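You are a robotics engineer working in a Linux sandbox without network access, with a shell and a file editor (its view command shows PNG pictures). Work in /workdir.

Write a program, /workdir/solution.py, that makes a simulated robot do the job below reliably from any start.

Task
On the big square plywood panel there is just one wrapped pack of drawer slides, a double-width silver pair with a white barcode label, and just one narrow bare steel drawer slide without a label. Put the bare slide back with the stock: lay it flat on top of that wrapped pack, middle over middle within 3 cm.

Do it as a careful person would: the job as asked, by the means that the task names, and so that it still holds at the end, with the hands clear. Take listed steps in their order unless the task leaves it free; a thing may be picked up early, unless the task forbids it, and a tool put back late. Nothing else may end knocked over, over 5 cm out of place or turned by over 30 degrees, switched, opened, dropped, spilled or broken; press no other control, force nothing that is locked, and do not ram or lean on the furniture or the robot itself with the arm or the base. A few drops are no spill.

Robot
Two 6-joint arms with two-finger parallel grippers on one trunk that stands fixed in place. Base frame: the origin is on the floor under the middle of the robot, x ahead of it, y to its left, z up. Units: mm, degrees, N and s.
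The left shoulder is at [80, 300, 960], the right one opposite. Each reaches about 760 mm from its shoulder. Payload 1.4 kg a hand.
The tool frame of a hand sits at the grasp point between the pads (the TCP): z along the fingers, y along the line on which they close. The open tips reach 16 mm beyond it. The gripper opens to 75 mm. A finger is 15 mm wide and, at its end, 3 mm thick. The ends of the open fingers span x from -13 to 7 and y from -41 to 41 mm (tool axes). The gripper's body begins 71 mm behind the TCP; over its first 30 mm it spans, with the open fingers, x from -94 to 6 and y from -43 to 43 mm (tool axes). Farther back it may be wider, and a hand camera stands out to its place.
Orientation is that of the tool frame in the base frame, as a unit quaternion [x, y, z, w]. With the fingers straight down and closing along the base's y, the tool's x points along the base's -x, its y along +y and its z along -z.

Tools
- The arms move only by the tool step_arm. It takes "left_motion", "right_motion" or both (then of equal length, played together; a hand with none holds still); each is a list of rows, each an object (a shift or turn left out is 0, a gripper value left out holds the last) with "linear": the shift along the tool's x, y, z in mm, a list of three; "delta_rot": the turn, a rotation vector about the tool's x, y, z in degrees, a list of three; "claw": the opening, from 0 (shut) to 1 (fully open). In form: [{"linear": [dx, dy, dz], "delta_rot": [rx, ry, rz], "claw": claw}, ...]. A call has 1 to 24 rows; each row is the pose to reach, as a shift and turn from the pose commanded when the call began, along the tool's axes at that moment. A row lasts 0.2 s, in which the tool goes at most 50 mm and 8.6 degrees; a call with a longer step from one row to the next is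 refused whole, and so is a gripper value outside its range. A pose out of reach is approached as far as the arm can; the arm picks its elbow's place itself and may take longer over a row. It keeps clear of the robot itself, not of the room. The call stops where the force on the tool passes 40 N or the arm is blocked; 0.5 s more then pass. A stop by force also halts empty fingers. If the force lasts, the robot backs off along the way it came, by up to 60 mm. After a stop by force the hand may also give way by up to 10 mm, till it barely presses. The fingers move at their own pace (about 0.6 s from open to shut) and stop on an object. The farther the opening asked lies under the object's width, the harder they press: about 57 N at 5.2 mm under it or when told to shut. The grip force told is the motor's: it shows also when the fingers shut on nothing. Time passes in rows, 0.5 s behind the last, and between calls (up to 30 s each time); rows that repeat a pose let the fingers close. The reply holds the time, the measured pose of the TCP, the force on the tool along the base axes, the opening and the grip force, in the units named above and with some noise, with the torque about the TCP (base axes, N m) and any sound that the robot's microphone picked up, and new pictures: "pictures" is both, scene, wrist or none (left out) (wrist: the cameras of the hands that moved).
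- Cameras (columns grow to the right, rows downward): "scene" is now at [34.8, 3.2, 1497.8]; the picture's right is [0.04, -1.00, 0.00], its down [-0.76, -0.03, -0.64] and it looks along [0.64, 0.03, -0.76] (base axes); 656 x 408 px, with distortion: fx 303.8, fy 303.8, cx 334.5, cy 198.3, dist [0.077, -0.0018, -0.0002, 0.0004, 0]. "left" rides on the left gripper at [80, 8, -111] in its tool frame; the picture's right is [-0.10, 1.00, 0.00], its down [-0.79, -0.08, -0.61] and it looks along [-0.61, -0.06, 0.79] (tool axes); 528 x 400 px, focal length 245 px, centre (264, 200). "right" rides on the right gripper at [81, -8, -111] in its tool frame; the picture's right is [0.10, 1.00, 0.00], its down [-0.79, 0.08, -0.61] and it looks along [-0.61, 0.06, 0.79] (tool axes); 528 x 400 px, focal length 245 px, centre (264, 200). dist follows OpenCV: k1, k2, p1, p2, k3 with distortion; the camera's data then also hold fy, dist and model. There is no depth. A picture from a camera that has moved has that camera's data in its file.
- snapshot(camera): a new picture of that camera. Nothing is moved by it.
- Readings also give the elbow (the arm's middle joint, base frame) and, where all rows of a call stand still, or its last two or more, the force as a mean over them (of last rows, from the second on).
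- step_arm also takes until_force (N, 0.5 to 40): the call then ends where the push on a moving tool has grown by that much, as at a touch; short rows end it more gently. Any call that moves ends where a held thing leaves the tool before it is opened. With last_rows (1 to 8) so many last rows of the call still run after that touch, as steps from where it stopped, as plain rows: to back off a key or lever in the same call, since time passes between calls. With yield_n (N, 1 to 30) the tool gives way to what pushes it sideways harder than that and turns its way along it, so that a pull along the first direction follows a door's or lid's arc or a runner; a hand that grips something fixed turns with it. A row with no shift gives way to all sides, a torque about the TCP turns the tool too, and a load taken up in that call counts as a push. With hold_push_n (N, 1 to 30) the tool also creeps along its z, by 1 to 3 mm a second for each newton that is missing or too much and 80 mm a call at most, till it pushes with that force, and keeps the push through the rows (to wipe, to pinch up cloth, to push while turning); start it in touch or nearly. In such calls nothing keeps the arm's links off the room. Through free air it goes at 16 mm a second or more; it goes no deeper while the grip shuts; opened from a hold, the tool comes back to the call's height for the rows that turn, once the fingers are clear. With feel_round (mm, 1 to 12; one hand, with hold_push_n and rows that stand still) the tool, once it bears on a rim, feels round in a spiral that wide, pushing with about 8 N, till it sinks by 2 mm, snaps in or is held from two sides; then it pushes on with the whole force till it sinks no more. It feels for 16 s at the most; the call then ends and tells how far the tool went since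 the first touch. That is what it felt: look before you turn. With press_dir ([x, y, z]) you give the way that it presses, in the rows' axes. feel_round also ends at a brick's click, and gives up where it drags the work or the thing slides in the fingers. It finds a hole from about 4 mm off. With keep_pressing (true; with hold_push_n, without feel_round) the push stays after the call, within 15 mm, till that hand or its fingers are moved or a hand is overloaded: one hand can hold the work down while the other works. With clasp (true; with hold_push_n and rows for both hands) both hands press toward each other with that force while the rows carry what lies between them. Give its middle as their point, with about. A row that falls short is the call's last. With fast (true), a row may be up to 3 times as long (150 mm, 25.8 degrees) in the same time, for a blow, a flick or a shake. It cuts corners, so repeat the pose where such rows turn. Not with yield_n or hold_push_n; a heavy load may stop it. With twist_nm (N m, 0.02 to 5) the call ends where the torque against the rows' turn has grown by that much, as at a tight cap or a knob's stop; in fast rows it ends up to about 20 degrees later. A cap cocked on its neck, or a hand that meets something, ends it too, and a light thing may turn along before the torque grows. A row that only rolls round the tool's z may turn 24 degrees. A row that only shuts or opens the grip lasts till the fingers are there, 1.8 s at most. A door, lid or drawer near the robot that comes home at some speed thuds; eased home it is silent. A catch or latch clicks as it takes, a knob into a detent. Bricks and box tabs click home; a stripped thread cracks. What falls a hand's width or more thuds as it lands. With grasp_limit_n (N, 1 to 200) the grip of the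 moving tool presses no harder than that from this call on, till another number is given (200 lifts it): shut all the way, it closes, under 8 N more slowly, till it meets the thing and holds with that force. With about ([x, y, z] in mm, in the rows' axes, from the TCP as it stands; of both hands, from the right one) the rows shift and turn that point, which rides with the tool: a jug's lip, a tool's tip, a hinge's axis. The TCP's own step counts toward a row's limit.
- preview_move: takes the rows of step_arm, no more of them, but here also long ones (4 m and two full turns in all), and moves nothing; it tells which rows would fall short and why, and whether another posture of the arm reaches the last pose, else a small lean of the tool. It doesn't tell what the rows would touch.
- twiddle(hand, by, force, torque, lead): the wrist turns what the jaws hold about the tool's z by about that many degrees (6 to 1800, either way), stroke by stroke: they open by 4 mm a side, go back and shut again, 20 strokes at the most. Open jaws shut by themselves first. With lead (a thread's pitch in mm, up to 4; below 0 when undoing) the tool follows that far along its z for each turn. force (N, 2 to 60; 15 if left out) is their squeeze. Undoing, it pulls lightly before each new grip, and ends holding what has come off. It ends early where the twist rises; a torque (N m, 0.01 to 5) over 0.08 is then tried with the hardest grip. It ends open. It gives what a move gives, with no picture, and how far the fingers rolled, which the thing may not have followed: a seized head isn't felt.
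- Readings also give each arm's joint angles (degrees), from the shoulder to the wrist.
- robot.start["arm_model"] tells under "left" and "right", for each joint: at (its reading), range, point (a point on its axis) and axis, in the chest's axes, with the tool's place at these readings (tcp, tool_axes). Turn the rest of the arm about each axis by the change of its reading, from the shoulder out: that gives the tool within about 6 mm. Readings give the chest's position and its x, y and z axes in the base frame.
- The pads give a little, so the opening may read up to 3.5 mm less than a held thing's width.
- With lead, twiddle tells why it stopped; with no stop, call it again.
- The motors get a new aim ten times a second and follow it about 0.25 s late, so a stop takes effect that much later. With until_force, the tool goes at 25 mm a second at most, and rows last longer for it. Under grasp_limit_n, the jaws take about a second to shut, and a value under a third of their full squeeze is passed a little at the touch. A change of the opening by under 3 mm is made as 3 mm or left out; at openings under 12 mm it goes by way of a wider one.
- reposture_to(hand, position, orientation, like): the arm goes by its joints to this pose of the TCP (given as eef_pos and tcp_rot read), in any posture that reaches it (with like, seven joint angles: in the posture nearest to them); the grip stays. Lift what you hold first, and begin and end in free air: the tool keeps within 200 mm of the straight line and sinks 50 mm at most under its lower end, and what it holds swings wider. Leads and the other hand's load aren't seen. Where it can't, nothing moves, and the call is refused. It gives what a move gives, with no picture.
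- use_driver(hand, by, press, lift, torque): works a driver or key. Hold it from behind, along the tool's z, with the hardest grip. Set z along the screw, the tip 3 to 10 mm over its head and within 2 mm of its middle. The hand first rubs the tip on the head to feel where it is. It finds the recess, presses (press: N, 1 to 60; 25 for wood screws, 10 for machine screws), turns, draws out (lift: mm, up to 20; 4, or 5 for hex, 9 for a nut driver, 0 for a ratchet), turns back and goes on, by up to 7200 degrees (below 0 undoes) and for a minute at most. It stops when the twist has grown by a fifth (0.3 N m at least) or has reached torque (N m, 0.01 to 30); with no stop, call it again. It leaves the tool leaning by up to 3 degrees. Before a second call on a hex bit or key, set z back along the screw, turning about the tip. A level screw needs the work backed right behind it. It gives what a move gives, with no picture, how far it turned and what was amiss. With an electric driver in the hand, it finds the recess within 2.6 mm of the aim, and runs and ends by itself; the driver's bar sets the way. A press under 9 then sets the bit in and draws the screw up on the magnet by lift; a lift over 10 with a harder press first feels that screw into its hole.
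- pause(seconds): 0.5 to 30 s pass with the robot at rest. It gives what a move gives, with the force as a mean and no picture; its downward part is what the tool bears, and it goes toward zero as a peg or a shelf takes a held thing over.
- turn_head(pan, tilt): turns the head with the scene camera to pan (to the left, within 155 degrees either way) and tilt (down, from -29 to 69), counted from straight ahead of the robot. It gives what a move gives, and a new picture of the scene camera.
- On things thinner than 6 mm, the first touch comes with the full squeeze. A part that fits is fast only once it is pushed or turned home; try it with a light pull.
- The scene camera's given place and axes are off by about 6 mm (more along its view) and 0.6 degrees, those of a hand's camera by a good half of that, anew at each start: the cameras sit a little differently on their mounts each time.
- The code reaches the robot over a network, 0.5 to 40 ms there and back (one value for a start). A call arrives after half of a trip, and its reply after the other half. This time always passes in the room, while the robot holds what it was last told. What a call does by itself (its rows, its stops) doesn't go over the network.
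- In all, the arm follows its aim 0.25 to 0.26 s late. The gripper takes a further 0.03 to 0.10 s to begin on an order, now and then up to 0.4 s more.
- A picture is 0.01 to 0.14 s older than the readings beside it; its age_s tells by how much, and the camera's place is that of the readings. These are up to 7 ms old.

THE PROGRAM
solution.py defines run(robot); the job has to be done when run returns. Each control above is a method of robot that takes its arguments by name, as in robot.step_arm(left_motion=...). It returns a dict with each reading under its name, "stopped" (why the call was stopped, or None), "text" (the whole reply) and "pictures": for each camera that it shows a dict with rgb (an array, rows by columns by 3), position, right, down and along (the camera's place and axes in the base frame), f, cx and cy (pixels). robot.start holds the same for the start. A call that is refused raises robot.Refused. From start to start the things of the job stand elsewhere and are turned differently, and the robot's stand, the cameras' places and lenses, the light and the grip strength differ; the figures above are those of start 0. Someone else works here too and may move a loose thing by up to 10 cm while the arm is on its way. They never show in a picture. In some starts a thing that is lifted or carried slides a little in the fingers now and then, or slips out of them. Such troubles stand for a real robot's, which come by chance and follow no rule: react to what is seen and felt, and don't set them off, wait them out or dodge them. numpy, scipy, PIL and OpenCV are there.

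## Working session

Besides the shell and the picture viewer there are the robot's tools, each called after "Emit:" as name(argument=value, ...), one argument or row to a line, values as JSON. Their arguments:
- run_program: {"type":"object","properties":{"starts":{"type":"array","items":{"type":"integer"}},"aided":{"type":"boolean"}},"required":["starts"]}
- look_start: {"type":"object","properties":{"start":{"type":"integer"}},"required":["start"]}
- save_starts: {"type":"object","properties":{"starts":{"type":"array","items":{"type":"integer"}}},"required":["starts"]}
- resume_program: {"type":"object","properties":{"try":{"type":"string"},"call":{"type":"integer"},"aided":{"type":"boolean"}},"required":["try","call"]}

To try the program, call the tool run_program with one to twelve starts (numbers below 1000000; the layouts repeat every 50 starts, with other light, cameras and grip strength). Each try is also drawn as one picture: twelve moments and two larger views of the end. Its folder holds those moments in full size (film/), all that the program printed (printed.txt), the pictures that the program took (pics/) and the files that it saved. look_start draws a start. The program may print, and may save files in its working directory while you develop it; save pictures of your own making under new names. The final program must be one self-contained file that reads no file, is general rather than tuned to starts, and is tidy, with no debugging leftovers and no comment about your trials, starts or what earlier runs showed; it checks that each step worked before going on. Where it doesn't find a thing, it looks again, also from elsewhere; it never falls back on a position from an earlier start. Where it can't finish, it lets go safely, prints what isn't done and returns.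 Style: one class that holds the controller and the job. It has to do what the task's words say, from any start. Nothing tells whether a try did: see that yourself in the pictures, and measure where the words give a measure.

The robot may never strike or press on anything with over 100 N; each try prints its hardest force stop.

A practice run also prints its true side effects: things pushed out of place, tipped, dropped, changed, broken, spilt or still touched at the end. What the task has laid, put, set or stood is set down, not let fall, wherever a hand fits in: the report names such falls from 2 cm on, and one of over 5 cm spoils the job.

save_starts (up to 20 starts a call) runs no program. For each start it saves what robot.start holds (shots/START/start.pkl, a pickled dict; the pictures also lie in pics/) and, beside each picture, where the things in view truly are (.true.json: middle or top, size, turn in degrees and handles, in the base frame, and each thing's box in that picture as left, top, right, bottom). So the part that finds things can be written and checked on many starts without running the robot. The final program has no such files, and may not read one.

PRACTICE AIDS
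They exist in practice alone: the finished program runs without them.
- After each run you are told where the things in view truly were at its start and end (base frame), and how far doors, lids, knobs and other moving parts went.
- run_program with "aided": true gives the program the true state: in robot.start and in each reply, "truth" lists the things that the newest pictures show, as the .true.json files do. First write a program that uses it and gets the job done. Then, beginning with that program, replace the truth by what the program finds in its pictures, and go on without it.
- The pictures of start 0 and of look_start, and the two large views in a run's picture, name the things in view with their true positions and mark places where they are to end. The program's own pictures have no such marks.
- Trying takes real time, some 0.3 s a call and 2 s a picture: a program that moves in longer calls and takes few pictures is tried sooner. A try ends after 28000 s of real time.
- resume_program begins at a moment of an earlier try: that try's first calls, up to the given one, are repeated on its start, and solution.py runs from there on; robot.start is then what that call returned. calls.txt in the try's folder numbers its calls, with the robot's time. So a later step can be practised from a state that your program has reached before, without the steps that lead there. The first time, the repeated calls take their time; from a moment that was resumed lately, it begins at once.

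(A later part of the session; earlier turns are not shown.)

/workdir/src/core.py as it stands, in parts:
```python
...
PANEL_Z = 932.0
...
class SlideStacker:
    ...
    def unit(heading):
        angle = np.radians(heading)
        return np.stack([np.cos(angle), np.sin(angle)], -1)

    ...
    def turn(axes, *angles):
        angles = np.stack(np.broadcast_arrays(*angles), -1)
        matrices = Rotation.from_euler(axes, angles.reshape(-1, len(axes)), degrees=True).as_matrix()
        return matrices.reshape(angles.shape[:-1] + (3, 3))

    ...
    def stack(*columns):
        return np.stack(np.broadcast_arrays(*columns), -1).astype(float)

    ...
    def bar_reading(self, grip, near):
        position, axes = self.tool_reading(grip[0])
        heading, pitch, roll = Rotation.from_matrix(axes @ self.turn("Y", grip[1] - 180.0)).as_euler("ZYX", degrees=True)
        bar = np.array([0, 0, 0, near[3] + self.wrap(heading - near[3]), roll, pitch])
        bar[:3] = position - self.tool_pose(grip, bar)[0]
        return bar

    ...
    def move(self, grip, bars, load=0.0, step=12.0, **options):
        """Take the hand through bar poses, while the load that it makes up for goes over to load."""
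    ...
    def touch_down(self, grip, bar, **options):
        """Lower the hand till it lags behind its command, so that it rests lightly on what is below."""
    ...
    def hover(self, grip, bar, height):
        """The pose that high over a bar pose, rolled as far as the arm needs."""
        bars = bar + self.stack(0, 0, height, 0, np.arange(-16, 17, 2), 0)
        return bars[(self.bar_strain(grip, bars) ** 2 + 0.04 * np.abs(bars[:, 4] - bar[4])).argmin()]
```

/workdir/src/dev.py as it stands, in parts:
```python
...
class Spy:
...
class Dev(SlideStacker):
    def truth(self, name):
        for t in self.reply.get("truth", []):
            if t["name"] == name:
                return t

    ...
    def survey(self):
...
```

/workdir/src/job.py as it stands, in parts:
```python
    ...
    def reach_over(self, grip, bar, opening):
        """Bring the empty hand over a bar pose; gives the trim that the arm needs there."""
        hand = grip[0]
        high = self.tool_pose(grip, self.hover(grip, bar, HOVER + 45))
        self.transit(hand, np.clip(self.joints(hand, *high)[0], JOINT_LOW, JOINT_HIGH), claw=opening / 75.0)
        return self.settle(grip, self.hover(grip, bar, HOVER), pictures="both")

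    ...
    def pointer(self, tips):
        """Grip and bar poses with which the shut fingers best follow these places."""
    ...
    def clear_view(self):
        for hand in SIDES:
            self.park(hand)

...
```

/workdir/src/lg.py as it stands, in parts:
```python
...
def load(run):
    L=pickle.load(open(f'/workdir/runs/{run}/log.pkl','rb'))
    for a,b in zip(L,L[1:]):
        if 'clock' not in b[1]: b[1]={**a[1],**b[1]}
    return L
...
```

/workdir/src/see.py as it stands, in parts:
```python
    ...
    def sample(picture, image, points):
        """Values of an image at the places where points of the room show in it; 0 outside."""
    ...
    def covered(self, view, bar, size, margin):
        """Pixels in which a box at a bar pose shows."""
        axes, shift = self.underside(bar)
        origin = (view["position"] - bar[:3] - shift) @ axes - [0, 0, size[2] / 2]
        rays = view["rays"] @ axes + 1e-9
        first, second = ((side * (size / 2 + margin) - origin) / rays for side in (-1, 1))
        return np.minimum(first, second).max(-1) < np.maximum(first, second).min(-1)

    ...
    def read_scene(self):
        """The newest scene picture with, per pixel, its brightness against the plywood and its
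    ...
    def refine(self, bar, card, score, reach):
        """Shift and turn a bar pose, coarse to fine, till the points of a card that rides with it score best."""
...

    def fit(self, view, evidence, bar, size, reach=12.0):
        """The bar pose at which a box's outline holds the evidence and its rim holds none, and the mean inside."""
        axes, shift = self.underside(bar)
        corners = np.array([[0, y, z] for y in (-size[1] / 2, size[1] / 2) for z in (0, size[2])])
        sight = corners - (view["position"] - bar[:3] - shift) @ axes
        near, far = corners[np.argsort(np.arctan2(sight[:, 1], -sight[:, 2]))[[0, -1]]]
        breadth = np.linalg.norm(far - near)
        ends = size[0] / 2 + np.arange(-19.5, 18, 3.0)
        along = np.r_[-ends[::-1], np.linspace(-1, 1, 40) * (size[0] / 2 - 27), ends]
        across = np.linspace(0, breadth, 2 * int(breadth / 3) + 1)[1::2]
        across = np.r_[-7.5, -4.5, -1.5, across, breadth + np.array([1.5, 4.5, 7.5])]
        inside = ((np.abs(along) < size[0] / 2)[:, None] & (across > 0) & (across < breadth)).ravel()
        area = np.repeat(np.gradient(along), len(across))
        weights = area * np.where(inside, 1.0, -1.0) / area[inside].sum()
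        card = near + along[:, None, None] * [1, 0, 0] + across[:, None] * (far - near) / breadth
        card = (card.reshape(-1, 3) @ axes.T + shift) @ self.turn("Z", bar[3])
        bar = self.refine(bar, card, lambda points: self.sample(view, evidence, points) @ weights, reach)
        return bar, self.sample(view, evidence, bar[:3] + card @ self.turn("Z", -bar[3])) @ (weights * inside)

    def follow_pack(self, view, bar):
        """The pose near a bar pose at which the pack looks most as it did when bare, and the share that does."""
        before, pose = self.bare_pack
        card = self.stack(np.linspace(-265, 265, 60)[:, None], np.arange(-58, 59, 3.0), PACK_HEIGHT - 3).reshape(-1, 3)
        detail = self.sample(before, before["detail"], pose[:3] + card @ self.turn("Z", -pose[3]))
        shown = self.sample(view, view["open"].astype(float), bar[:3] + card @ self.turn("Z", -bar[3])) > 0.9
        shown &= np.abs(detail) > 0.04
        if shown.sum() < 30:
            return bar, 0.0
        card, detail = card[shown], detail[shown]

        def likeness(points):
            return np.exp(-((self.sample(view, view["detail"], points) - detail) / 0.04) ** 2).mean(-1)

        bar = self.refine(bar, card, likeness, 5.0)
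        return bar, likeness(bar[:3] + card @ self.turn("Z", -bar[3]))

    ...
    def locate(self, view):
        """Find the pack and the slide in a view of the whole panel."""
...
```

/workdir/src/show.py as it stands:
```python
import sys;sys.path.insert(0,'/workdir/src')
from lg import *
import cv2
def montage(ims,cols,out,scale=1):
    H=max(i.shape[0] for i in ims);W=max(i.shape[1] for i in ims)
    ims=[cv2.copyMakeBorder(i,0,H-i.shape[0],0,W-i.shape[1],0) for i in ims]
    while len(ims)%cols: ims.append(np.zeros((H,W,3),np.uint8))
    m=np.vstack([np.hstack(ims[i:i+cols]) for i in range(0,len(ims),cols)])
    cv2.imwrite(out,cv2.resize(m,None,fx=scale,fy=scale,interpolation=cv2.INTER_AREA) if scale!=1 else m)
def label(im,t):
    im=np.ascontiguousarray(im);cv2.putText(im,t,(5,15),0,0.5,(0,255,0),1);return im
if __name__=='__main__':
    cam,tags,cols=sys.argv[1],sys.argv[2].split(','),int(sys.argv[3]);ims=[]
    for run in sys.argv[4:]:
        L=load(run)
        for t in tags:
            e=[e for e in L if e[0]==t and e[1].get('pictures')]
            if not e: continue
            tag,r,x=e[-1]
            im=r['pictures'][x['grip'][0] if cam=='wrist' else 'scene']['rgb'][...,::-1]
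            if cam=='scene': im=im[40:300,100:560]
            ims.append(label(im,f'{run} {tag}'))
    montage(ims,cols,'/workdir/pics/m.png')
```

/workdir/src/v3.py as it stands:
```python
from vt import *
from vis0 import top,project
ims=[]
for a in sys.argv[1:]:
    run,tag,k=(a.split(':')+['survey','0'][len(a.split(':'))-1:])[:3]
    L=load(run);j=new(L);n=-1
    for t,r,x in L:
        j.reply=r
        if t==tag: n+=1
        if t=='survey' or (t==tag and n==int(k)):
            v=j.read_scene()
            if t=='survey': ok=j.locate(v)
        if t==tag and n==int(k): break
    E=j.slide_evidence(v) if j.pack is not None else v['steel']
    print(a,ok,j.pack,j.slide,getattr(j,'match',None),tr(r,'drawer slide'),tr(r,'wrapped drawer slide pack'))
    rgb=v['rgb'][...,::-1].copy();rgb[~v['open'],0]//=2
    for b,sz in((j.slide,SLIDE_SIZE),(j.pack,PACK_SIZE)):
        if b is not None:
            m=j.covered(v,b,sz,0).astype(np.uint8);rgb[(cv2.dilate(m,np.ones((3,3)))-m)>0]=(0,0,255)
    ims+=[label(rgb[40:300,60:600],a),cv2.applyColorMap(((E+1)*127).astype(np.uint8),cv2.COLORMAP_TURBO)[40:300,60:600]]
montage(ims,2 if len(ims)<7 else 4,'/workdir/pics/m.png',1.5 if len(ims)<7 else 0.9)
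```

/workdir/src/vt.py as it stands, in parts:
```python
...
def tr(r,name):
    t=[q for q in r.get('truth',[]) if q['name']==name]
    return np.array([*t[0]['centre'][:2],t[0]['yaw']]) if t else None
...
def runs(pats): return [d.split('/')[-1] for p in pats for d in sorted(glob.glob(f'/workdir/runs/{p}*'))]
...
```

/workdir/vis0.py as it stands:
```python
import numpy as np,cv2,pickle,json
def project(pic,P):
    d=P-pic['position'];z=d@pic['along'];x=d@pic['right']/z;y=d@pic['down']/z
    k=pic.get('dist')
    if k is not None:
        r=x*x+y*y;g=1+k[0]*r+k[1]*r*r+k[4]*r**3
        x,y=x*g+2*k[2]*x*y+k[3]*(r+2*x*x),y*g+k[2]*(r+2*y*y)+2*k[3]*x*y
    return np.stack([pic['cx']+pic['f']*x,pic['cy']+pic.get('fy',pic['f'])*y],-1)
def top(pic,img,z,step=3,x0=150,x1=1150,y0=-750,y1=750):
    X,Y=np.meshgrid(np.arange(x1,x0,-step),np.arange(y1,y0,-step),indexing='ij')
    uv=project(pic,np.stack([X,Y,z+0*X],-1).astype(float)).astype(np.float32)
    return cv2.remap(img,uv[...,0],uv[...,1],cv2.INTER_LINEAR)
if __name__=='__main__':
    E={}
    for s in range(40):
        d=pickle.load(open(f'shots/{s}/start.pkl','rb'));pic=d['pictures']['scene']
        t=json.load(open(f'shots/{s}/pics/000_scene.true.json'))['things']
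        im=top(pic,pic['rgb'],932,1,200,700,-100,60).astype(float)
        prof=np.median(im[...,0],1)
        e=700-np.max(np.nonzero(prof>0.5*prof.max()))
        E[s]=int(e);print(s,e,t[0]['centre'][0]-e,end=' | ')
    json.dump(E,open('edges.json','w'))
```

View /workdir/pics/m.png

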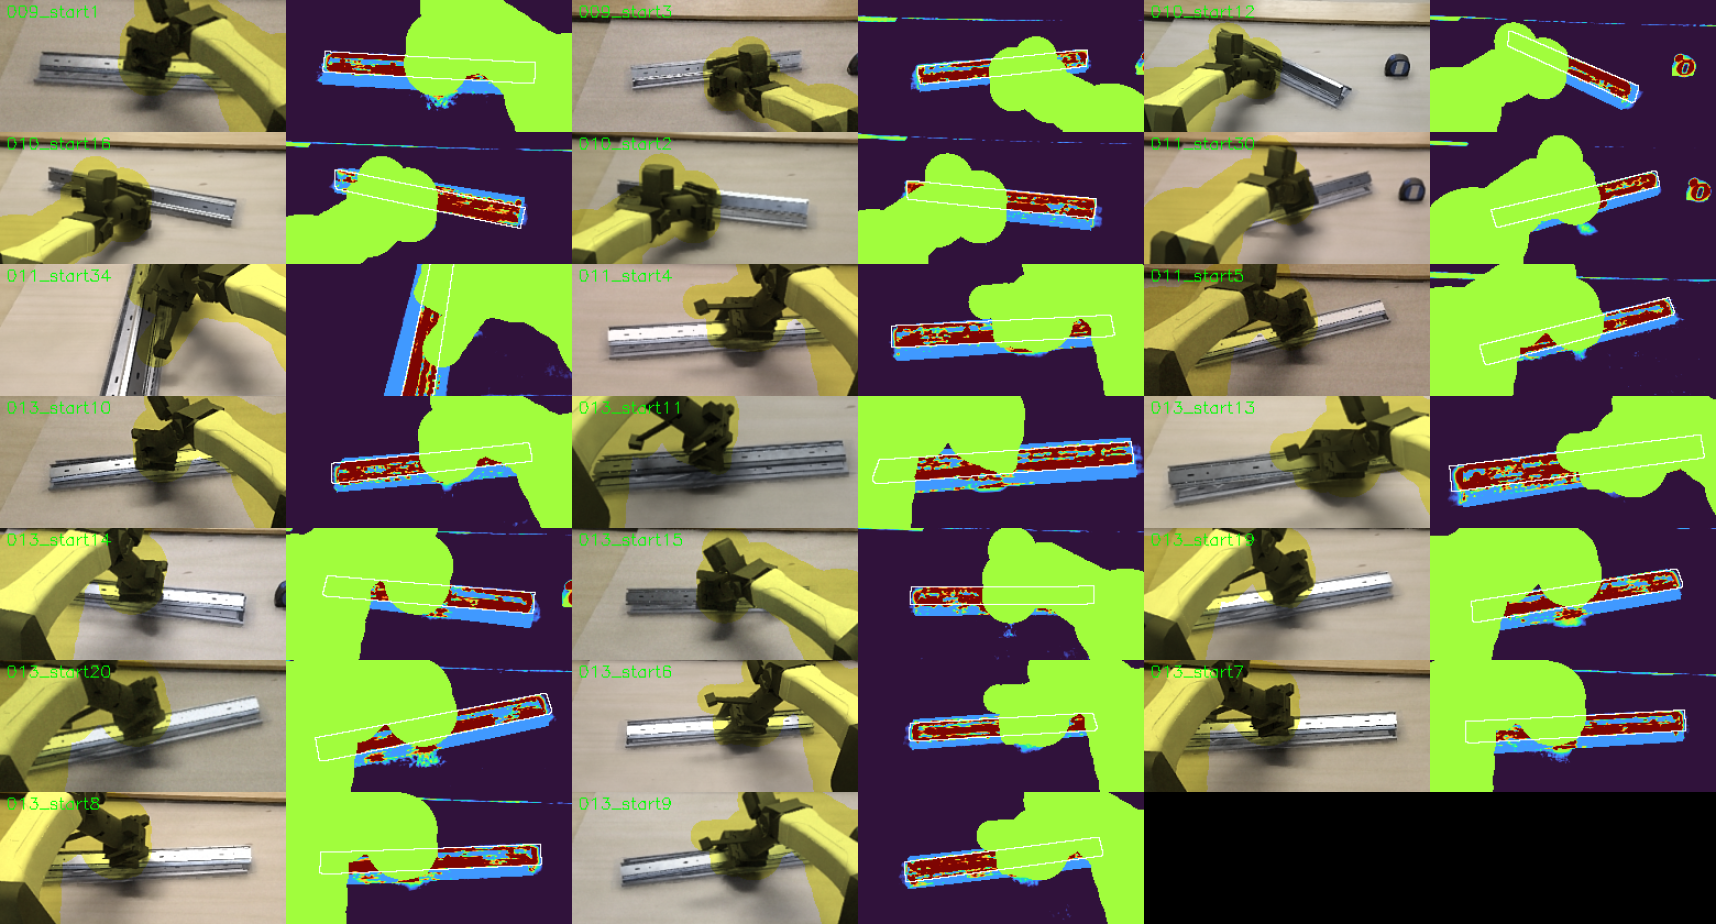

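```bash
cd /workdir/src; python v3.py 011_start34:survey:0 011_start34:survey:1 010_start2:hover:0
```

```text
011_start34:survey:0 True [535.4 205.  932.    2.3   0.    0. ] [ 373.2 -204.   932.    89.7    0.     0. ] 0.8421356297581897 [ 369. -204.   90.] [515. 198.   2.]
011_start34:survey:1 True [535.4 205.  932.    2.3   0.    0. ] [521.9 206.7 947.    3.6   0.    0. ] 0.6780514790167165 [516. 199.   3.] [515. 198.   2.]
010_start2:hover:0 True [759.7  83.2 932.   80.6   0.    0. ] [538.2 -63.5 932.   88.7   0.    0. ] 0.786301278897716 [540. -64.  90.] [756.  86. -99.]
```

View /workdir/pics/m.png

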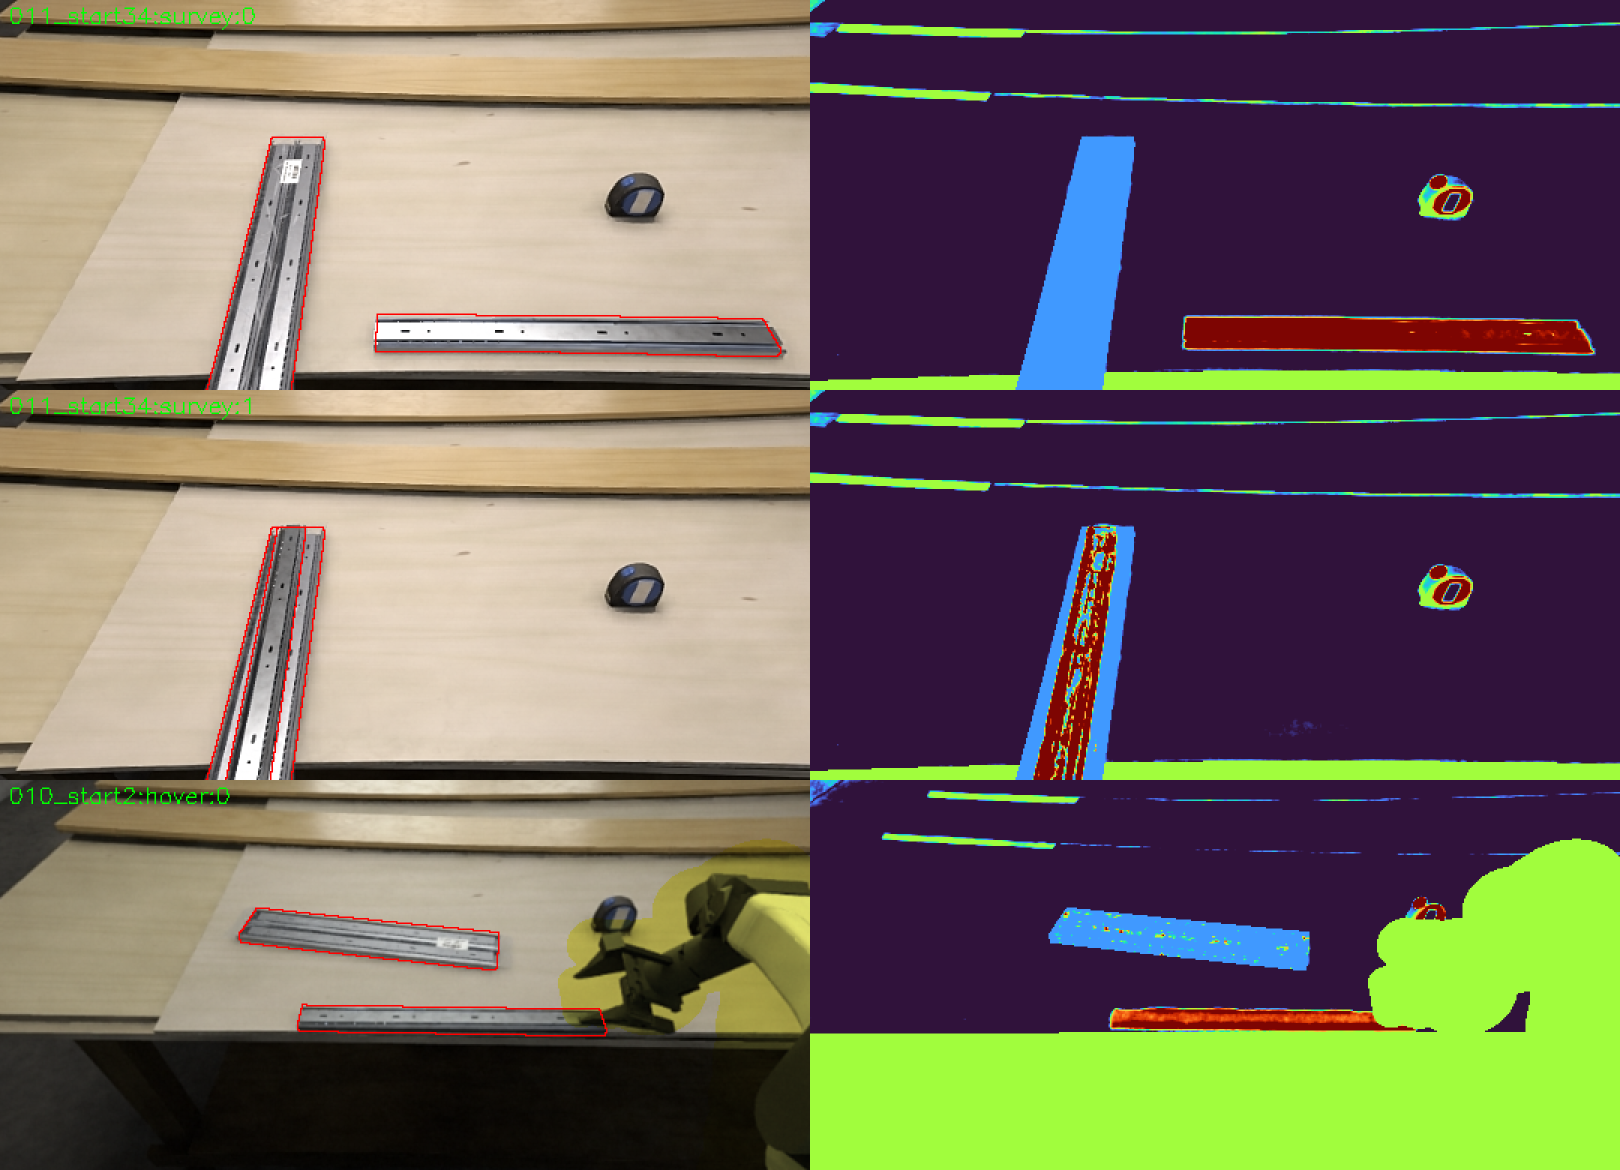

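```bash
cd /workdir/src; python - <<'EOF'
s=open('see.py').read()
a=s.index('    def fit(self');b=s.index('    def follow_pack')
new='''    def fit(self, view, evidence, bar, size, reach=12.0):
        """The bar pose at which a box's outline holds the evidence and its rim holds none, and the mean inside."""
        ends = size[0] / 2 + np.arange(-19.5, 48, 3.0)
        along = np.r_[-ends[::-1], np.linspace(-1, 1, 30) * (size[0] / 2 - 30), ends]
        card = self.stack(along[:, None], np.arange(-100, 101, 2.5), size[2] / 2)
        rays = bar[:3] + card @ self.turn("Z", -bar[3]) - view["position"]
        sight = {"position": view["position"], "rays": rays}
        inside, near = (self.covered(sight, bar, size, margin) for margin in (0.0, np.array([18, 9, 0])))
        area = np.gradient(along)[:, None] * near
        weights = (np.where(inside, area, -area) / area[inside].sum())[near]
        card = card[near]
        bar = self.refine(bar, card, lambda points: self.sample(view, evidence, points) @ weights, reach)
        return bar, self.sample(view, evidence, bar[:3] + card @ self.turn("Z", -bar[3])) @ np.maximum(weights, 0)

'''
s=s[:a]+new+s[b:]
open('see.py','w').write(s)
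EOF
python c3.py survey | cut -c1-12,40-; python c3.py set| cut -c1-12,40-
```

```text
009_start1 l0.1] packerr [18.4  4.  -0.4] m 0.60 true [ 4. -4.] err along/across [-6.4 -0.3] yaw 0.0 roll 0 0.7s
009_start3 l0. ] packerr [15.2 -3.7  0.3] m 0.58 true [-1.  1.] err along/across [-1.2 -2.7] yaw 1.1 roll 0 0.8s
010_start12 -0.1] packerr [ 0.4  4.5 -0.1] m 0.55 true [ 7. -8.] err along/across [-1.4 -1.3] yaw -0.3 roll 0 0.9s
010_start16  0.1] packerr [-1.  -9.9 -0.5] m 0.82 true [-11.  -2.] err along/across [0.4 0.4] yaw -0.8 roll 0 0.8s
010_start2 l0.1] packerr [ 4.  -5.3 -0.4] m 0.53 true [ 4. -2.] err along/across [ 1.1 -4. ] yaw -0.4 roll 0 0.7s
010_start25 packerr [-13.3   0.6   0.2] m 0.75 true [-10.  -1.] err along/across [ 1.3 -1.1] yaw -0.4 roll 0 0.5s
011_start0 l] packerr [ 6.  -0.6 -1.4] m 0.69 true [-6. -6.] err along/across [-3.4  1.5] yaw -0.6 roll 0 0.5s
011_start25  ] packerr [-13.8  -3.    0.7] m 0.56 true [ 1. -3.] err along/across [ 3.1 -5.8] yaw 0.5 roll 0 0.5s
011_start30 -0.1] packerr [  3.7 -15.4   0.3] m 0.59 true [  9. -10.] err along/across [ 2.1 -3.5] yaw -1.3 roll 0 0.5s
011_start34 packerr [12.2  7.4  0.2] m 0.65 true [1. 1.] err along/across [-9.7 -4.4] yaw 0.0 roll 0 0.5s
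011_start4 lackerr [-2.4 -3.4 -0.4] m 0.66 true [-3.  4.] err along/across [-0.5 -3.5] yaw 0.1 roll 0 0.8s
011_start5 l0. ] packerr [7.3 7.  1.1] m 0.79 true [-9.  3.] err along/across [-2.8 -3.4] yaw -0.4 roll 0 0.8s
012_start0 l0.1] packerr [ 6.1  0.  -1.5] m 0.68 true [ 1. -1.] err along/across [-2.3  0.5] yaw -1.1 roll 0 0.8s
012_start3 l0.1] packerr [15.4 -3.1  0.3] m 0.65 true [  7. -11.] err along/across [ 1.3 -1.8] yaw -1.1 roll 0 0.7s
013_start10  0. ] packerr [-3.4  6.6 -0.6] m 0.64 true [ 1. -1.] err along/across [3.5 1. ] yaw -0.2 roll 0 0.8s
013_start11 packerr [-13.3  -3.3   0.2] m 0.66 true [-1. -2.] err along/across [-0.7 -1.6] yaw -1.0 roll 0 0.6s
013_start13 packerr [ 5.  -3.   0.3] m 0.75 true [-12.   4.] err along/across [-9.5 -0.2] yaw -0.2 roll 0 0.9s
013_start14  ] packerr [ -7.3 -16.    0.1] m 0.70 true [-7.  2.] err along/across [2.3 2.3] yaw -1.0 roll 0 0.8s
013_start15 packerr [ 0.6 -0.   0.9] m 0.61 true [-4.  7.] err along/across [-3.3  2.2] yaw -1.0 roll 0 0.7s
013_start19 packerr [-4.2  2.9 -0.1] m 0.65 true [ 2. -8.] err along/across [ 5.7 -2. ] yaw 0.1 roll 0 0.7s
013_start20 packerr [-4.3  3.6 -0.3] m 0.67 true [-4. -6.] err along/across [-0.3 -0.5] yaw 0.1 roll 0 0.7s
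013_start6 lackerr [10.2  7.6  0.7] m 0.81 true [-12.  -5.] err along/across [-0.3  1.2] yaw -0.4 roll 0 0.6s
013_start7 lackerr [-2.8 -4.6  0.5] m 0.59 true [ 1. -6.] err along/across [-1.7 -3.1] yaw -0.9 roll 0 0.7s
013_start8 l0.1] packerr [15.4 -2.3  0.4] m 0.61 true [ -2. -16.] err along/across [ 2.7 -2.5] yaw 0.4 roll 0 0.8s
013_start9 lackerr [-1.1 -2.9  0.1] m 0.76 true [-7.  0.] err along/across [3.6 2.4] yaw 1.2 roll 0 0.5s
009_start1 l] packerr [18.4  4.  -0.4] m 0.22 true [ 0. -4.] err along/across [ 6.6 -6.4] yaw -0.4 roll -31 0.3s
009_start3 l0.1] packerr [15.2 -3.7  0.3] m 0.30 true [-22.  -3.] err along/across [-4.4 -5.4] yaw 1.6 roll -68 0.4s
010_start12 -0.2] packerr [ 0.4  4.5 -0.1] m 0.32 true [-8.  3.] err along/across [ 9.5 -1.1] yaw 1.5 roll 66 0.4s
010_start16 -0.2] packerr [-1.  -9.9 -0.5] m 0.32 true [-36.   5.] err along/across [  2.8 -15.9] yaw -1.9 roll 70 0.5s
010_start2 l0. ] packerr [ 4.  -5.3 -0.4] m 0.35 true [-16.   1.] err along/across [-0.6  5.7] yaw 1.2 roll 62 0.4s
011_start30 packerr [  3.7 -15.4   0.3] m 0.27 true [  0. -14.] err along/across [7.4 0.9] yaw -0.5 roll 45 0.3s
011_start34 packerr [12.2  7.4  0.2] m 0.29 true [  1. -12.] err along/across [-16.2   1.3] yaw -0.5 roll 46 0.2s
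011_start4 l0.1] packerr [-2.4 -3.4 -0.4] m 0.31 true [-6.  3.] err along/across [-5.6 -4.8] yaw -1.4 roll 25 0.3s
011_start5 l0.1] packerr [7.3 7.  1.1] m 0.28 true [-14.   1.] err along/across [15.1 -7.1] yaw 1.9 roll 26 0.2s
013_start10  0. ] packerr [-3.4  6.6 -0.6] m 0.31 true [-3. -2.] err along/across [ 8. -2.] yaw -2.6 roll -24 0.3s
013_start11  0. ] packerr [-13.3  -3.3   0.2] m 0.44 true [-1. -2.] err along/across [-2.  -3.4] yaw -0.4 roll 5 0.2s
013_start13 -0.3] packerr [ 5.  -3.   0.3] m 0.25 true [-20.   2.] err along/across [-13.7  -9.4] yaw -3.9 roll 34 0.3s
013_start14 -0.2] packerr [ -7.3 -16.    0.1] m 0.26 true [-8.  2.] err along/across [11.4 -1.8] yaw 0.7 roll 26 0.3s
013_start15 1] packerr [ 0.6 -0.   0.9] m 0.25 true [-11.   6.] err along/across [3.6 2.3] yaw -0.7 roll -35 0.3s
013_start19  0. ] packerr [-4.2  2.9 -0.1] m 0.35 true [ 1. -9.] err along/across [-4.1 -3.9] yaw 1.2 roll 17 0.3s
013_start20 -0.1] packerr [-4.3  3.6 -0.3] m 0.28 true [-4. -6.] err along/across [ 7.1 -3.3] yaw 0.6 roll 27 0.4s
013_start6 l0.1] packerr [10.2  7.6  0.7] m 0.35 true [-14.  -5.] err along/across [-11.2  -3.5] yaw -1.4 roll 15 0.3s
013_start7 lackerr [-2.8 -4.6  0.5] m 0.32 true [-3. -7.] err along/across [-0.8 -4.8] yaw -0.8 roll 29 0.3s
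013_start8 l0.1] packerr [15.4 -2.3  0.4] m 0.29 true [ -3. -17.] err along/across [-0.2 -5.6] yaw 0.4 roll 27 0.4s
013_start9 l0.1] packerr [-1.1 -2.9  0.1] m 0.34 true [-14.  -1.] err along/across [-4.9 -1.9] yaw 0.4 roll 28 0.3s
```

```bash
cd /workdir/src; cp job.py job_v1.py; cp dev.py dev_v1.py; cat > exp2.py <<'EOF'


class Exp(Dev):
    def drag(self, spot, way, z, press):
        tips = self.stack(*np.array([spot, spot + way]).T, z)
        grip, bars = self.pointer(tips)
        trim = self.reach_over(grip, bars[0], 0.0)
        trim[2] = 0
        command = self.touch_down(grip, bars[0] + trim)
        self.move(grip, command, -press, step=20.0, pictures="scene")
        start = self.bar_reading(grip, bars[0])
        t0 = self.truth("drawer slide")
        print("drag", grip[0], "roll", bars[0][4], "press", press, "way", way, "down err", (start - bars[0])[:3], self.reply[grip[0] + "_force"])
        for _ in range(4):
            rest = way - (self.bar_reading(grip, bars[0]) - start)[:2]
            if np.linalg.norm(rest) < 4:
                break
            command[:2] += rest
            self.move(grip, command, -press, step=10.0, pictures="scene")
            t = self.truth("drawer slide")
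            print("   tips", (self.bar_reading(grip, bars[0]) - start)[:3], "slide", np.array(t["centre"]) - t0["centre"], t["yaw"] - t0["yaw"], self.reply[grip[0] + "_force"])
        here = self.bar_reading(grip, bars[0]) * [1, 1, 1, 0, 0, 0] + bars[0] * [0, 0, 0, 1, 1, 1]
        self.move(grip, [here, here + [0, 0, 20, 0, 0, 0], self.hover(grip, here, 60)], 0.0, step=20.0, pictures="scene")
        t = self.truth("drawer slide")
        print("   end slide", np.array(t["centre"]) - t0["centre"], t["yaw"] - t0["yaw"], self.truth("wrapped drawer slide pack")["centre"])

    def work(self):
        self.clear_view()
        for along, way, press in ((0, [-30, 0], 3.0), (0, [30, 0], 5.0), (0, [-30, 0], 5.0), (0, [0, 30], 5.0), (200, [30, 0], 3.0), (200, [-30, 0], 5.0)):
            self.reply = self.robot.turn_head(pan=0, tilt=48)
            self.survey()
            try:
                self.drag(self.slide[:2] + along * self.unit(self.slide[3]), np.array(way, float), PANEL_Z + 13, press)
            except Retry as problem:
                print("retry", problem)
                self.load = 0.0
            self.clear_view()


def run(robot):
    spy = Spy(robot)
    try:
        Exp(spy).work()
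    finally:
        pickle.dump(spy.log, open("log.pkl", "wb"))
EOF
cat core.py job_v1.py dev_v1.py exp2.py > ../solution.py
```

```text
(no output)
```

Emit:
run_program(
  starts=[17],
  aided=true,
)

```text
start 17: the program ran to its end; ended at 171 s after 100 calls; force stops 0; side effects: none; picture: runs/014_start17/film.png
truly, at the start (base frame, mm): drawer slide middle [599.0, -84.0, 938.0], turned 90.0 degrees; wrapped drawer slide pack middle [736.0, 82.0, 939.0], turned -101.0 degrees; slide inner rail middle [599.0, -89.0, 942.0], slid to -0.0 (shut 0.0, open 240.0); slide middle rail middle [599.0, -84.0, 936.0], slid to 0.0 (shut 0.0, open 240.0)
truly, at the end (base frame, mm): drawer slide middle [589.0, -71.0, 938.0], turned 90.0 degrees; wrapped drawer slide pack middle [736.0, 82.0, 939.0], turned -101.0 degrees
truly, parts that move: slide inner rail slides from 0 (shut) to 240 (open) mm: -0 at the start, -0 to -0 on the way, 0 at the end; slide middle rail slides from 0 (shut) to 240 (open) mm: 0 at the start, 0 to 0 on the way, 0 at the end
edge 462.0 ERR [-137. -166.] 11.0
drag right roll 33.0 press 3.0 way [-30.   0.] down err [ 5.5  1.3 -1.5] [-0.8, -1.5, 5.2]
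   tips [-16.4  -1.2   0.3] slide [-2. -1.  0.] 0.0 [11.8, 1.5, 4.1]
   tips [-28.9  -1.8  -1.4] slide [-12.   0.   0.] 2.0 [8.5, 1.5, 3.8]
   end slide [-13.  -1.   0.] 2.0 [736.0, 82.0, 939.0]
edge 462.0 ERR [-149. -166.] 13.0
drag right roll 33.0 press 5.0 way [30.  0.] down err [ 3.3  1.3 -2. ] [4.8, 0.2, 7.6]
   tips [16.6  1.8 -0.8] slide [3. 1. 0.] 0.0 [-14.2, -3.9, 6.4]
   tips [28.3  2.4 -1.7] slide [9. 2. 0.] 0.0 [-14.3, -3.3, 4.5]
   end slide [9. 2. 0.] 0.0 [736.0, 82.0, 939.0]
edge 462.0 ERR [-140. -163.] 13.0
drag right roll 33.0 press 5.0 way [-30.   0.] down err [ 4.4  1.1 -2.6] [3.9, 0.5, 8.3]
   tips [-14.8  -2.1   0.5] slide [-2.  0.  0.] 0.0 [7.7, 1.4, 6.9]
   tips [-27.5  -2.1  -1. ] slide [-11.   0.   0.] -2.0 [6.3, 0.8, 5.2]
   end slide [-11.   0.   0.] -2.0 [736.0, 82.0, 939.0]
edge 462.0 ERR [-151. -163.] 11.0
drag right roll 30.0 press 5.0 way [ 0. 30.] down err [ 3.3  1.7 -2.2] [-2.5, -0.8, 5.5]
   tips [ 1.4 15.5  0.4] slide [2. 5. 0.] 0.0 [-6.6, -4.9, 4.7]
   tips [ 2.2 28.   0.6] slide [3. 9. 0.] 0.0 [-6.4, -6.1, 5.7]
   end slide [3. 9. 0.] 0.0 [736.0, 82.0, 939.0]
edge 462.0 ERR [-148. -154.] 11.0
drag left roll 30.0 press 3.0 way [30.  0.] down err [ 1.8 -1.8  4.5] [0.0, -0.7, 4.8]
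   tips [22.6 -1.4 -2.4] slide [5. 0. 0.] -1.0 [-10.3, 2.1, 1.7]
   tips [29.3 -1.6 -2.2] slide [9. 1. 0.] -2.0 [-13.1, 3.3, 1.0]
   end slide [8. 1. 0.] -2.0 [736.0, 82.0, 939.0]
edge 462.0 ERR [-140. -153.] 9.0
drag left roll 30.0 press 5.0 way [-30.   0.] down err [ 5.  -1.9  4. ] [5.1, -2.2, 8.4]
   tips [-16.4  -0.5   0.5] slide [-3.  0.  0.] 1.0 [6.3, -1.5, 6.8]
   tips [-30.7  -0.7   0.6] slide [-8.  0.  0.] 2.0 [7.3, -1.7, 5.5]
   end slide [-8.  0.  0.] 2.0 [736.0, 82.0, 939.0]
```

```bash
cd /workdir/src; sed -i 's|for along, way, press in .*|for along, way, press in ((0, [-70, 0], 3.0), (0, [60, 0], 3.0), (0, [-60, 0], 2.0), (0, [0, 60], 4.0), (0, [60, 0], 5.0)):|' exp2.py; cat core.py job_v1.py dev_v1.py exp2.py > ../solution.py
```

```text
(no output)
```

Emit:
run_program(
  starts=[37,67],
  aided=true,
)

```text
start 37: the program ran to its end; ended at 150 s after 87 calls; force stops 0; side effects: none; picture: runs/015_start37/film.png
truly, at the start (base frame, mm): drawer slide middle [586.0, -141.0, 938.0], turned 90.0 degrees; wrapped drawer slide pack middle [809.0, 101.0, 939.0], turned 77.0 degrees; slide inner rail middle [586.0, -146.0, 942.0], slid to -0.0 (shut 0.0, open 240.0); slide middle rail middle [586.0, -141.0, 936.0], slid to -0.0 (shut 0.0, open 240.0); tape measure middle [800.0, -300.0, 965.0], turned 90.0 degrees
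truly, at the end (base frame, mm): drawer slide middle [578.0, -121.0, 938.0], turned 93.0 degrees; wrapped drawer slide pack middle [809.0, 101.0, 939.0], turned 77.0 degrees
truly, parts that move: slide inner rail slides from 0 (shut) to 240 (open) mm: -0 at the start, -0 to -0 on the way, 0 at the end; slide middle rail slides from 0 (shut) to 240 (open) mm: -0 at the start, -0 to -0 on the way, 0 at the end
edge 523.0 ERR [-223. -242.] 13.0
drag right roll 27.0 press 3.0 way [-70.   0.] down err [ 4.5  0.6 -4.1] [-7.8, -2.2, 2.7]
   tips [-55.2  -1.6  -1.7] slide [-35.  -1.   0.] -1.0 [8.2, -0.3, 4.3]
   tips [-69.3  -0.9  -1.4] slide [-49.   1.   0.] 0.0 [10.1, 1.5, 3.2]
   end slide [-50.   0.   0.] 0.0 [809.0, 101.0, 939.0]
edge 539.0 ERR [-273. -242.] 13.0
drag right roll -24.0 press 3.0 way [60.  0.] down err [ 2.4  0.9 -0.9] [1.3, 0.8, 6.0]
   tips [46.9  2.1 -1.1] slide [29.  0.  0.] -1.0 [-9.7, -1.8, 3.0]
   tips [61.2  1.6 -0.9] slide [42. -1.  0.] 2.0 [-14.8, -2.0, 2.5]
   end slide [42. -1.  0.] 2.0 [809.0, 101.0, 939.0]
edge 523.0 ERR [-231. -243.] 15.0
drag right roll 24.0 press 2.0 way [-60.   0.] down err [ 1.7  1.2 -3.5] [-1.8, -0.9, 4.5]
   tips [-42.9  -0.3  -2. ] slide [-25.   0.   0.] 0.0 [7.8, 0.5, 4.2]
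   tips [-58.8  -0.2  -2.3] slide [-42.   0.   0.] -1.0 [7.2, 1.4, 2.9]
   end slide [-42.   0.   0.] -1.0 [809.0, 101.0, 939.0]
edge 529.0 ERR [-273. -243.] 14.0
drag right roll 18.0 press 4.0 way [ 0. 60.] down err [-0.5 -1.2 -3.3] [6.8, 1.7, 9.2]
   tips [ 5.1 45.   0.1] slide [ 3. 15.  0.] 0.0 [-9.4, -7.4, 3.3]
   tips [ 2.6 56.8  0.5] slide [ 3. 17.  0.] 0.0 [-1.1, -4.4, 5.2]
   tips [ 1.8 61.1  0.8] slide [ 3. 17.  0.] 0.0 [2.9, -2.4, 8.2]
   end slide [ 3. 17.  0.] 0.0 [809.0, 101.0, 939.0]
edge 539.0 ERR [-270. -226.] 14.0
drag right roll 27.0 press 5.0 way [60.  0.] down err [ 2.   0.7 -4.5] [-5.9, -2.1, 4.4]
   tips [45.1  3.4 -1.6] slide [28.  4.  0.] 0.0 [-13.0, -1.4, 4.3]
   tips [56.8  3.4 -1.3] slide [39.  5.  0.] 2.0 [-10.0, -1.2, 6.8]
   tips [57.   3.2 -1.2] slide [39.  5.  0.] 2.0 [-9.9, -0.7, 5.8]
   tips [57.   2.8 -1.4] slide [39.  5.  0.] 2.0 [-15.0, -1.3, 3.9]
   end slide [39.  4.  0.] 2.0 [809.0, 101.0, 939.0]

start 67: the program ran to its end; ended at 150 s after 86 calls; force stops 0; side effects: none; picture: runs/015_start67/film.png
truly, at the start (base frame, mm): drawer slide middle [599.0, -84.0, 938.0], turned 90.0 degrees; wrapped drawer slide pack middle [736.0, 82.0, 939.0], turned -101.0 degrees; slide inner rail middle [599.0, -89.0, 942.0], slid to -0.0 (shut 0.0, open 240.0); slide middle rail middle [599.0, -84.0, 936.0], slid to 0.0 (shut 0.0, open 240.0)
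truly, at the end (base frame, mm): drawer slide middle [604.0, -37.0, 938.0], turned 82.0 degrees; wrapped drawer slide pack middle [736.0, 82.0, 939.0], turned -101.0 degrees
truly, parts that move: slide inner rail slides from 0 (shut) to 240 (open) mm: -0 at the start, -0 to -0 on the way, -0 at the end; slide middle rail slides from 0 (shut) to 240 (open) mm: 0 at the start, 0 to 0 on the way, 0 at the end
edge 465.0 ERR [-137. -166.] 11.0
drag right roll 33.0 press 3.0 way [-70.   0.] down err [ 4.3  0.8 -1.4] [4.5, 0.5, 5.1]
   tips [-55.3  -3.3  -1.6] slide [-39.   0.   0.] 2.0 [4.9, 0.8, 3.7]
   tips [-68.   -1.6  -1.7] slide [-52.   1.   0.] 1.0 [7.0, 0.5, 3.5]
   end slide [-53.   0.   0.] 1.0 [736.0, 82.0, 939.0]
edge 465.0 ERR [-190. -166.] 12.0
drag right roll -30.0 press 3.0 way [60.  0.] down err [ 2.3  1.3 -3.6] [-3.1, -2.0, 4.7]
   tips [50.9  3.3  0.1] slide [37.  2.  0.] -4.0 [-10.5, -3.3, 2.2]
   tips [57.7  2.1 -0.4] slide [41.  2.  0.] -4.0 [-10.0, -2.8, 2.2]
   end slide [40.  2.  0.] -4.0 [736.0, 82.0, 939.0]
edge 465.0 ERR [-150. -163.] 8.0
drag right roll 30.0 press 2.0 way [-60.   0.] down err [ 2.6  2.6 -1.1] [5.1, 0.7, 5.5]
   tips [-42.9  -3.8  -0.7] slide [-29.   1.   0.] -5.0 [9.7, 1.7, 4.4]
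   tips [-59.9  -0.5  -0.9] slide [-38.   2.   0.] -6.0 [6.1, -0.3, 3.5]
   end slide [-38.   2.   0.] -6.0 [736.0, 82.0, 939.0]
edge 465.0 ERR [-187. -161.] 2.0
drag right roll 24.0 press 4.0 way [ 0. 60.] down err [-1.3 -0.1 -1.9] [4.7, 0.8, 8.4]
   tips [ 7.6 44.2  0.5] slide [ 7. 32.  0.] 0.0 [-10.5, -9.3, 3.4]
   tips [ 1.9 57.8  0.3] slide [ 7. 34.  0.] 0.0 [-4.8, -5.2, 3.2]
   end slide [ 7. 34.  0.] 0.0 [736.0, 82.0, 939.0]
edge 465.0 ERR [-180. -127.] 2.0
drag right roll 36.0 press 5.0 way [60.  0.] down err [ 4.7  2.4 -2.2] [1.7, 1.5, 5.1]
   tips [41.5  7.5 -0.6] slide [36.  9.  0.] -1.0 [-9.5, -1.9, 6.4]
   tips [60.8  3.4 -0.2] slide [48.  7.  0.] 1.0 [-9.2, -1.3, 4.3]
   end slide [48.  7.  0.] 1.0 [736.0, 82.0, 939.0]
```

```bash
cd /workdir/src; cat > c4.py <<'EOF'
from vt import *
for run in runs(['009','010','011','012','013']):
    L=load(run);o=run
    T=[tr(r,'tape measure') for t,r,x in L if r.get('pictures') and tr(r,'tape measure') is not None]
    if T: o+=f' tape moved {np.ptp(np.array(T),axis=0)}'
    for t,r,x in L:
        if t in('over','set') and r.get('pictures'):
            q=[q for q in r['truth'] if q['name']=='drawer slide']
            if q: o+=f" | {t} plan {x['bar'][4]:.0f} read {x['read'][4]:.0f} tilt {q[0]['tilt']} z {q[0]['centre'][2]} foot {q[0]['foot_top_z'][0]}"
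        if r.get('stopped'): o+=f" [{r['stopped'][:25]}]"
    print(o)
EOF
python c4.py
```

```text
009_start1 tape moved [0. 0. 0.] | over plan -30 read -30 tilt 29 z 982.0 foot 956.0 | set plan -30 read -31 tilt 29 z 964.0 foot 947.0
009_start3 tape moved [0. 0. 0.] | over plan -66 read -65 tilt 62 z 1000.0 foot 974.0 | set plan -66 read -68 tilt 66 z 971.0 foot 947.0
010_start12 tape moved [0. 0. 0.] | over plan 64 read 64 tilt 55 z 994.0 foot 972.0 | set plan 64 read 66 tilt 58 z 971.0 foot 947.0
010_start16 tape moved [0. 0. 0.] | over plan 68 read 67 tilt 64 z 1004.0 foot 977.0 | set plan 68 read 70 tilt 68 z 974.0 foot 947.0
010_start17
010_start2 tape moved [0. 0. 0.] [stopped in row 9 (right h] | over plan 58 read 61 tilt 54 z 1026.0 foot 1002.0 | set plan 58 read 62 tilt 56 z 975.0 foot 950.0
010_start25 tape moved [0. 0. 0.] [stopped in row 16 (left h]
010_start37 tape moved [0. 0. 0.]
011_start0 tape moved [0. 0. 0.] [stopped in row 1 (right h]
011_start17 tape moved [0. 0. 0.] [stopped in row 12 (left h]
011_start25 tape moved [0. 0. 0.] [stopped in row 1 (left ha]
011_start30 tape moved [0. 0. 0.] | over plan 48 read 48 tilt 47 z 985.0 foot 961.0 | set plan 42 read 45 tilt 44 z 968.0 foot 947.0
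011_start34 tape moved [0. 0. 0.] | over plan 46 read 46 tilt 45 z 993.0 foot 970.0 | set plan 44 read 46 tilt 46 z 970.0 foot 947.0
011_start37 tape moved [0. 0. 0.]
011_start4 tape moved [0. 0. 0.] | over plan 28 read 28 tilt 28 z 993.0 foot 971.0 | set plan 24 read 25 tilt 25 z 963.0 foot 947.0
011_start5 tape moved [0. 0. 0.] | over plan 28 read 28 tilt 29 z 1002.0 foot 983.0 | set plan 26 read 26 tilt 28 z 964.0 foot 947.0
012_start0 tape moved [0. 0. 0.] [stopped in row 10 (right ] [stopped in row 2 (right h] [stopped in row 4 (right h] [stopped in row 4 (right h] [stopped in row 4 (right h] [stopped in row 4 (right h] [stopped in row 4 (right h] [stopped in row 4 (right h] [stopped in row 4 (right h] [stopped in row 4 (right h] [stopped in row 4 (right h] [stopped in row 4 (right h] [stopped in row 4 (right h] [stopped in row 4 (right h] [stopped in row 4 (right h]
012_start3 tape moved [0. 0. 0.] [stopped in row 1 (right h] [stopped in row 2 (right h] [stopped in row 1 (right h] [stopped in row 1 (right h] [stopped in row 2 (right h]
013_start10 tape moved [0. 0. 0.] | over plan -28 read -27 tilt 28 z 982.0 foot 952.0 | set plan -24 read -24 tilt 25 z 963.0 foot 948.0
013_start11 tape moved [0. 0. 0.] | over plan 8 read 9 tilt 7 z 987.0 foot 974.0 | set plan 4 read 5 tilt 3 z 954.0 foot 947.0
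013_start13 tape moved [0. 0. 0.] | over plan 36 read 34 tilt 35 z 999.0 foot 976.0 | set plan 34 read 34 tilt 35 z 967.0 foot 947.0
013_start14 tape moved [0. 0. 0.] | over plan 30 read 29 tilt 29 z 988.0 foot 967.0 | set plan 26 read 26 tilt 26 z 962.0 foot 947.0
013_start15 tape moved [0. 0. 0.] | over plan -40 read -39 tilt 38 z 988.0 foot 968.0 | set plan -34 read -35 tilt 35 z 967.0 foot 947.0
013_start18 tape moved [0. 0. 0.] [stopped in row 8 (left ha]
013_start19 tape moved [0. 0. 0.] | over plan 22 read 22 tilt 20 z 978.0 foot 962.0 | set plan 16 read 17 tilt 16 z 960.0 foot 947.0
013_start20 tape moved [0. 0. 0.] | over plan 30 read 30 tilt 27 z 980.0 foot 959.0 | set plan 26 read 27 tilt 24 z 962.0 foot 947.0
013_start6 tape moved [0. 0. 0.] | over plan 20 read 19 tilt 20 z 997.0 foot 980.0 | set plan 16 read 15 tilt 17 z 960.0 foot 947.0
013_start7 tape moved [2. 0. 3.] [stopped in row 12 (left h] [stopped in row 12 (left h] | over plan 32 read 32 tilt 30 z 982.0 foot 963.0 | set plan 28 read 29 tilt 27 z 963.0 foot 947.0
013_start8 tape moved [0. 0. 0.] | over plan 30 read 30 tilt 27 z 975.0 foot 956.0 | set plan 26 read 27 tilt 24 z 962.0 foot 947.0
013_start9 tape moved [0. 0. 0.] | over plan 30 read 29 tilt 30 z 991.0 foot 965.0 | set plan 28 read 28 tilt 29 z 965.0 foot 947.0
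```

```bash
cd /workdir/src; cat > c5.py <<'EOF'
from vt import *
ims=[]
for run in sys.argv[1:]:
    L=load(run);j=new(L)
    r=[r for t,r,x in L if t=='survey'][0];j.reply=r;v=j.read_scene();j.locate(v)
    x,y=np.meshgrid(np.arange(1100,250,-2.5),np.arange(750,-750,-2.5),indexing='ij')
    im=np.dstack([j.sample(v,v['rgb'][...,c].astype(np.float32),j.stack(x,y,PANEL_Z+25)) for c in (2,1,0)]).astype(np.uint8)
    im=np.ascontiguousarray(im)
    for p in j.obstacles: cv2.circle(im,(int((750-p[1])/2.5),int((1100-p[0])/2.5)),2,(0,0,255),-1)
    ims.append(label(im,run+f' {len(j.obstacles)}'))
montage(ims,3,'/workdir/pics/m.png',1)
EOF
python c5.py 013_start10 013_start11 013_start13 013_start14 013_start6 013_start7 011_start0 011_start34 010_start2
```

```text
(no output)
```

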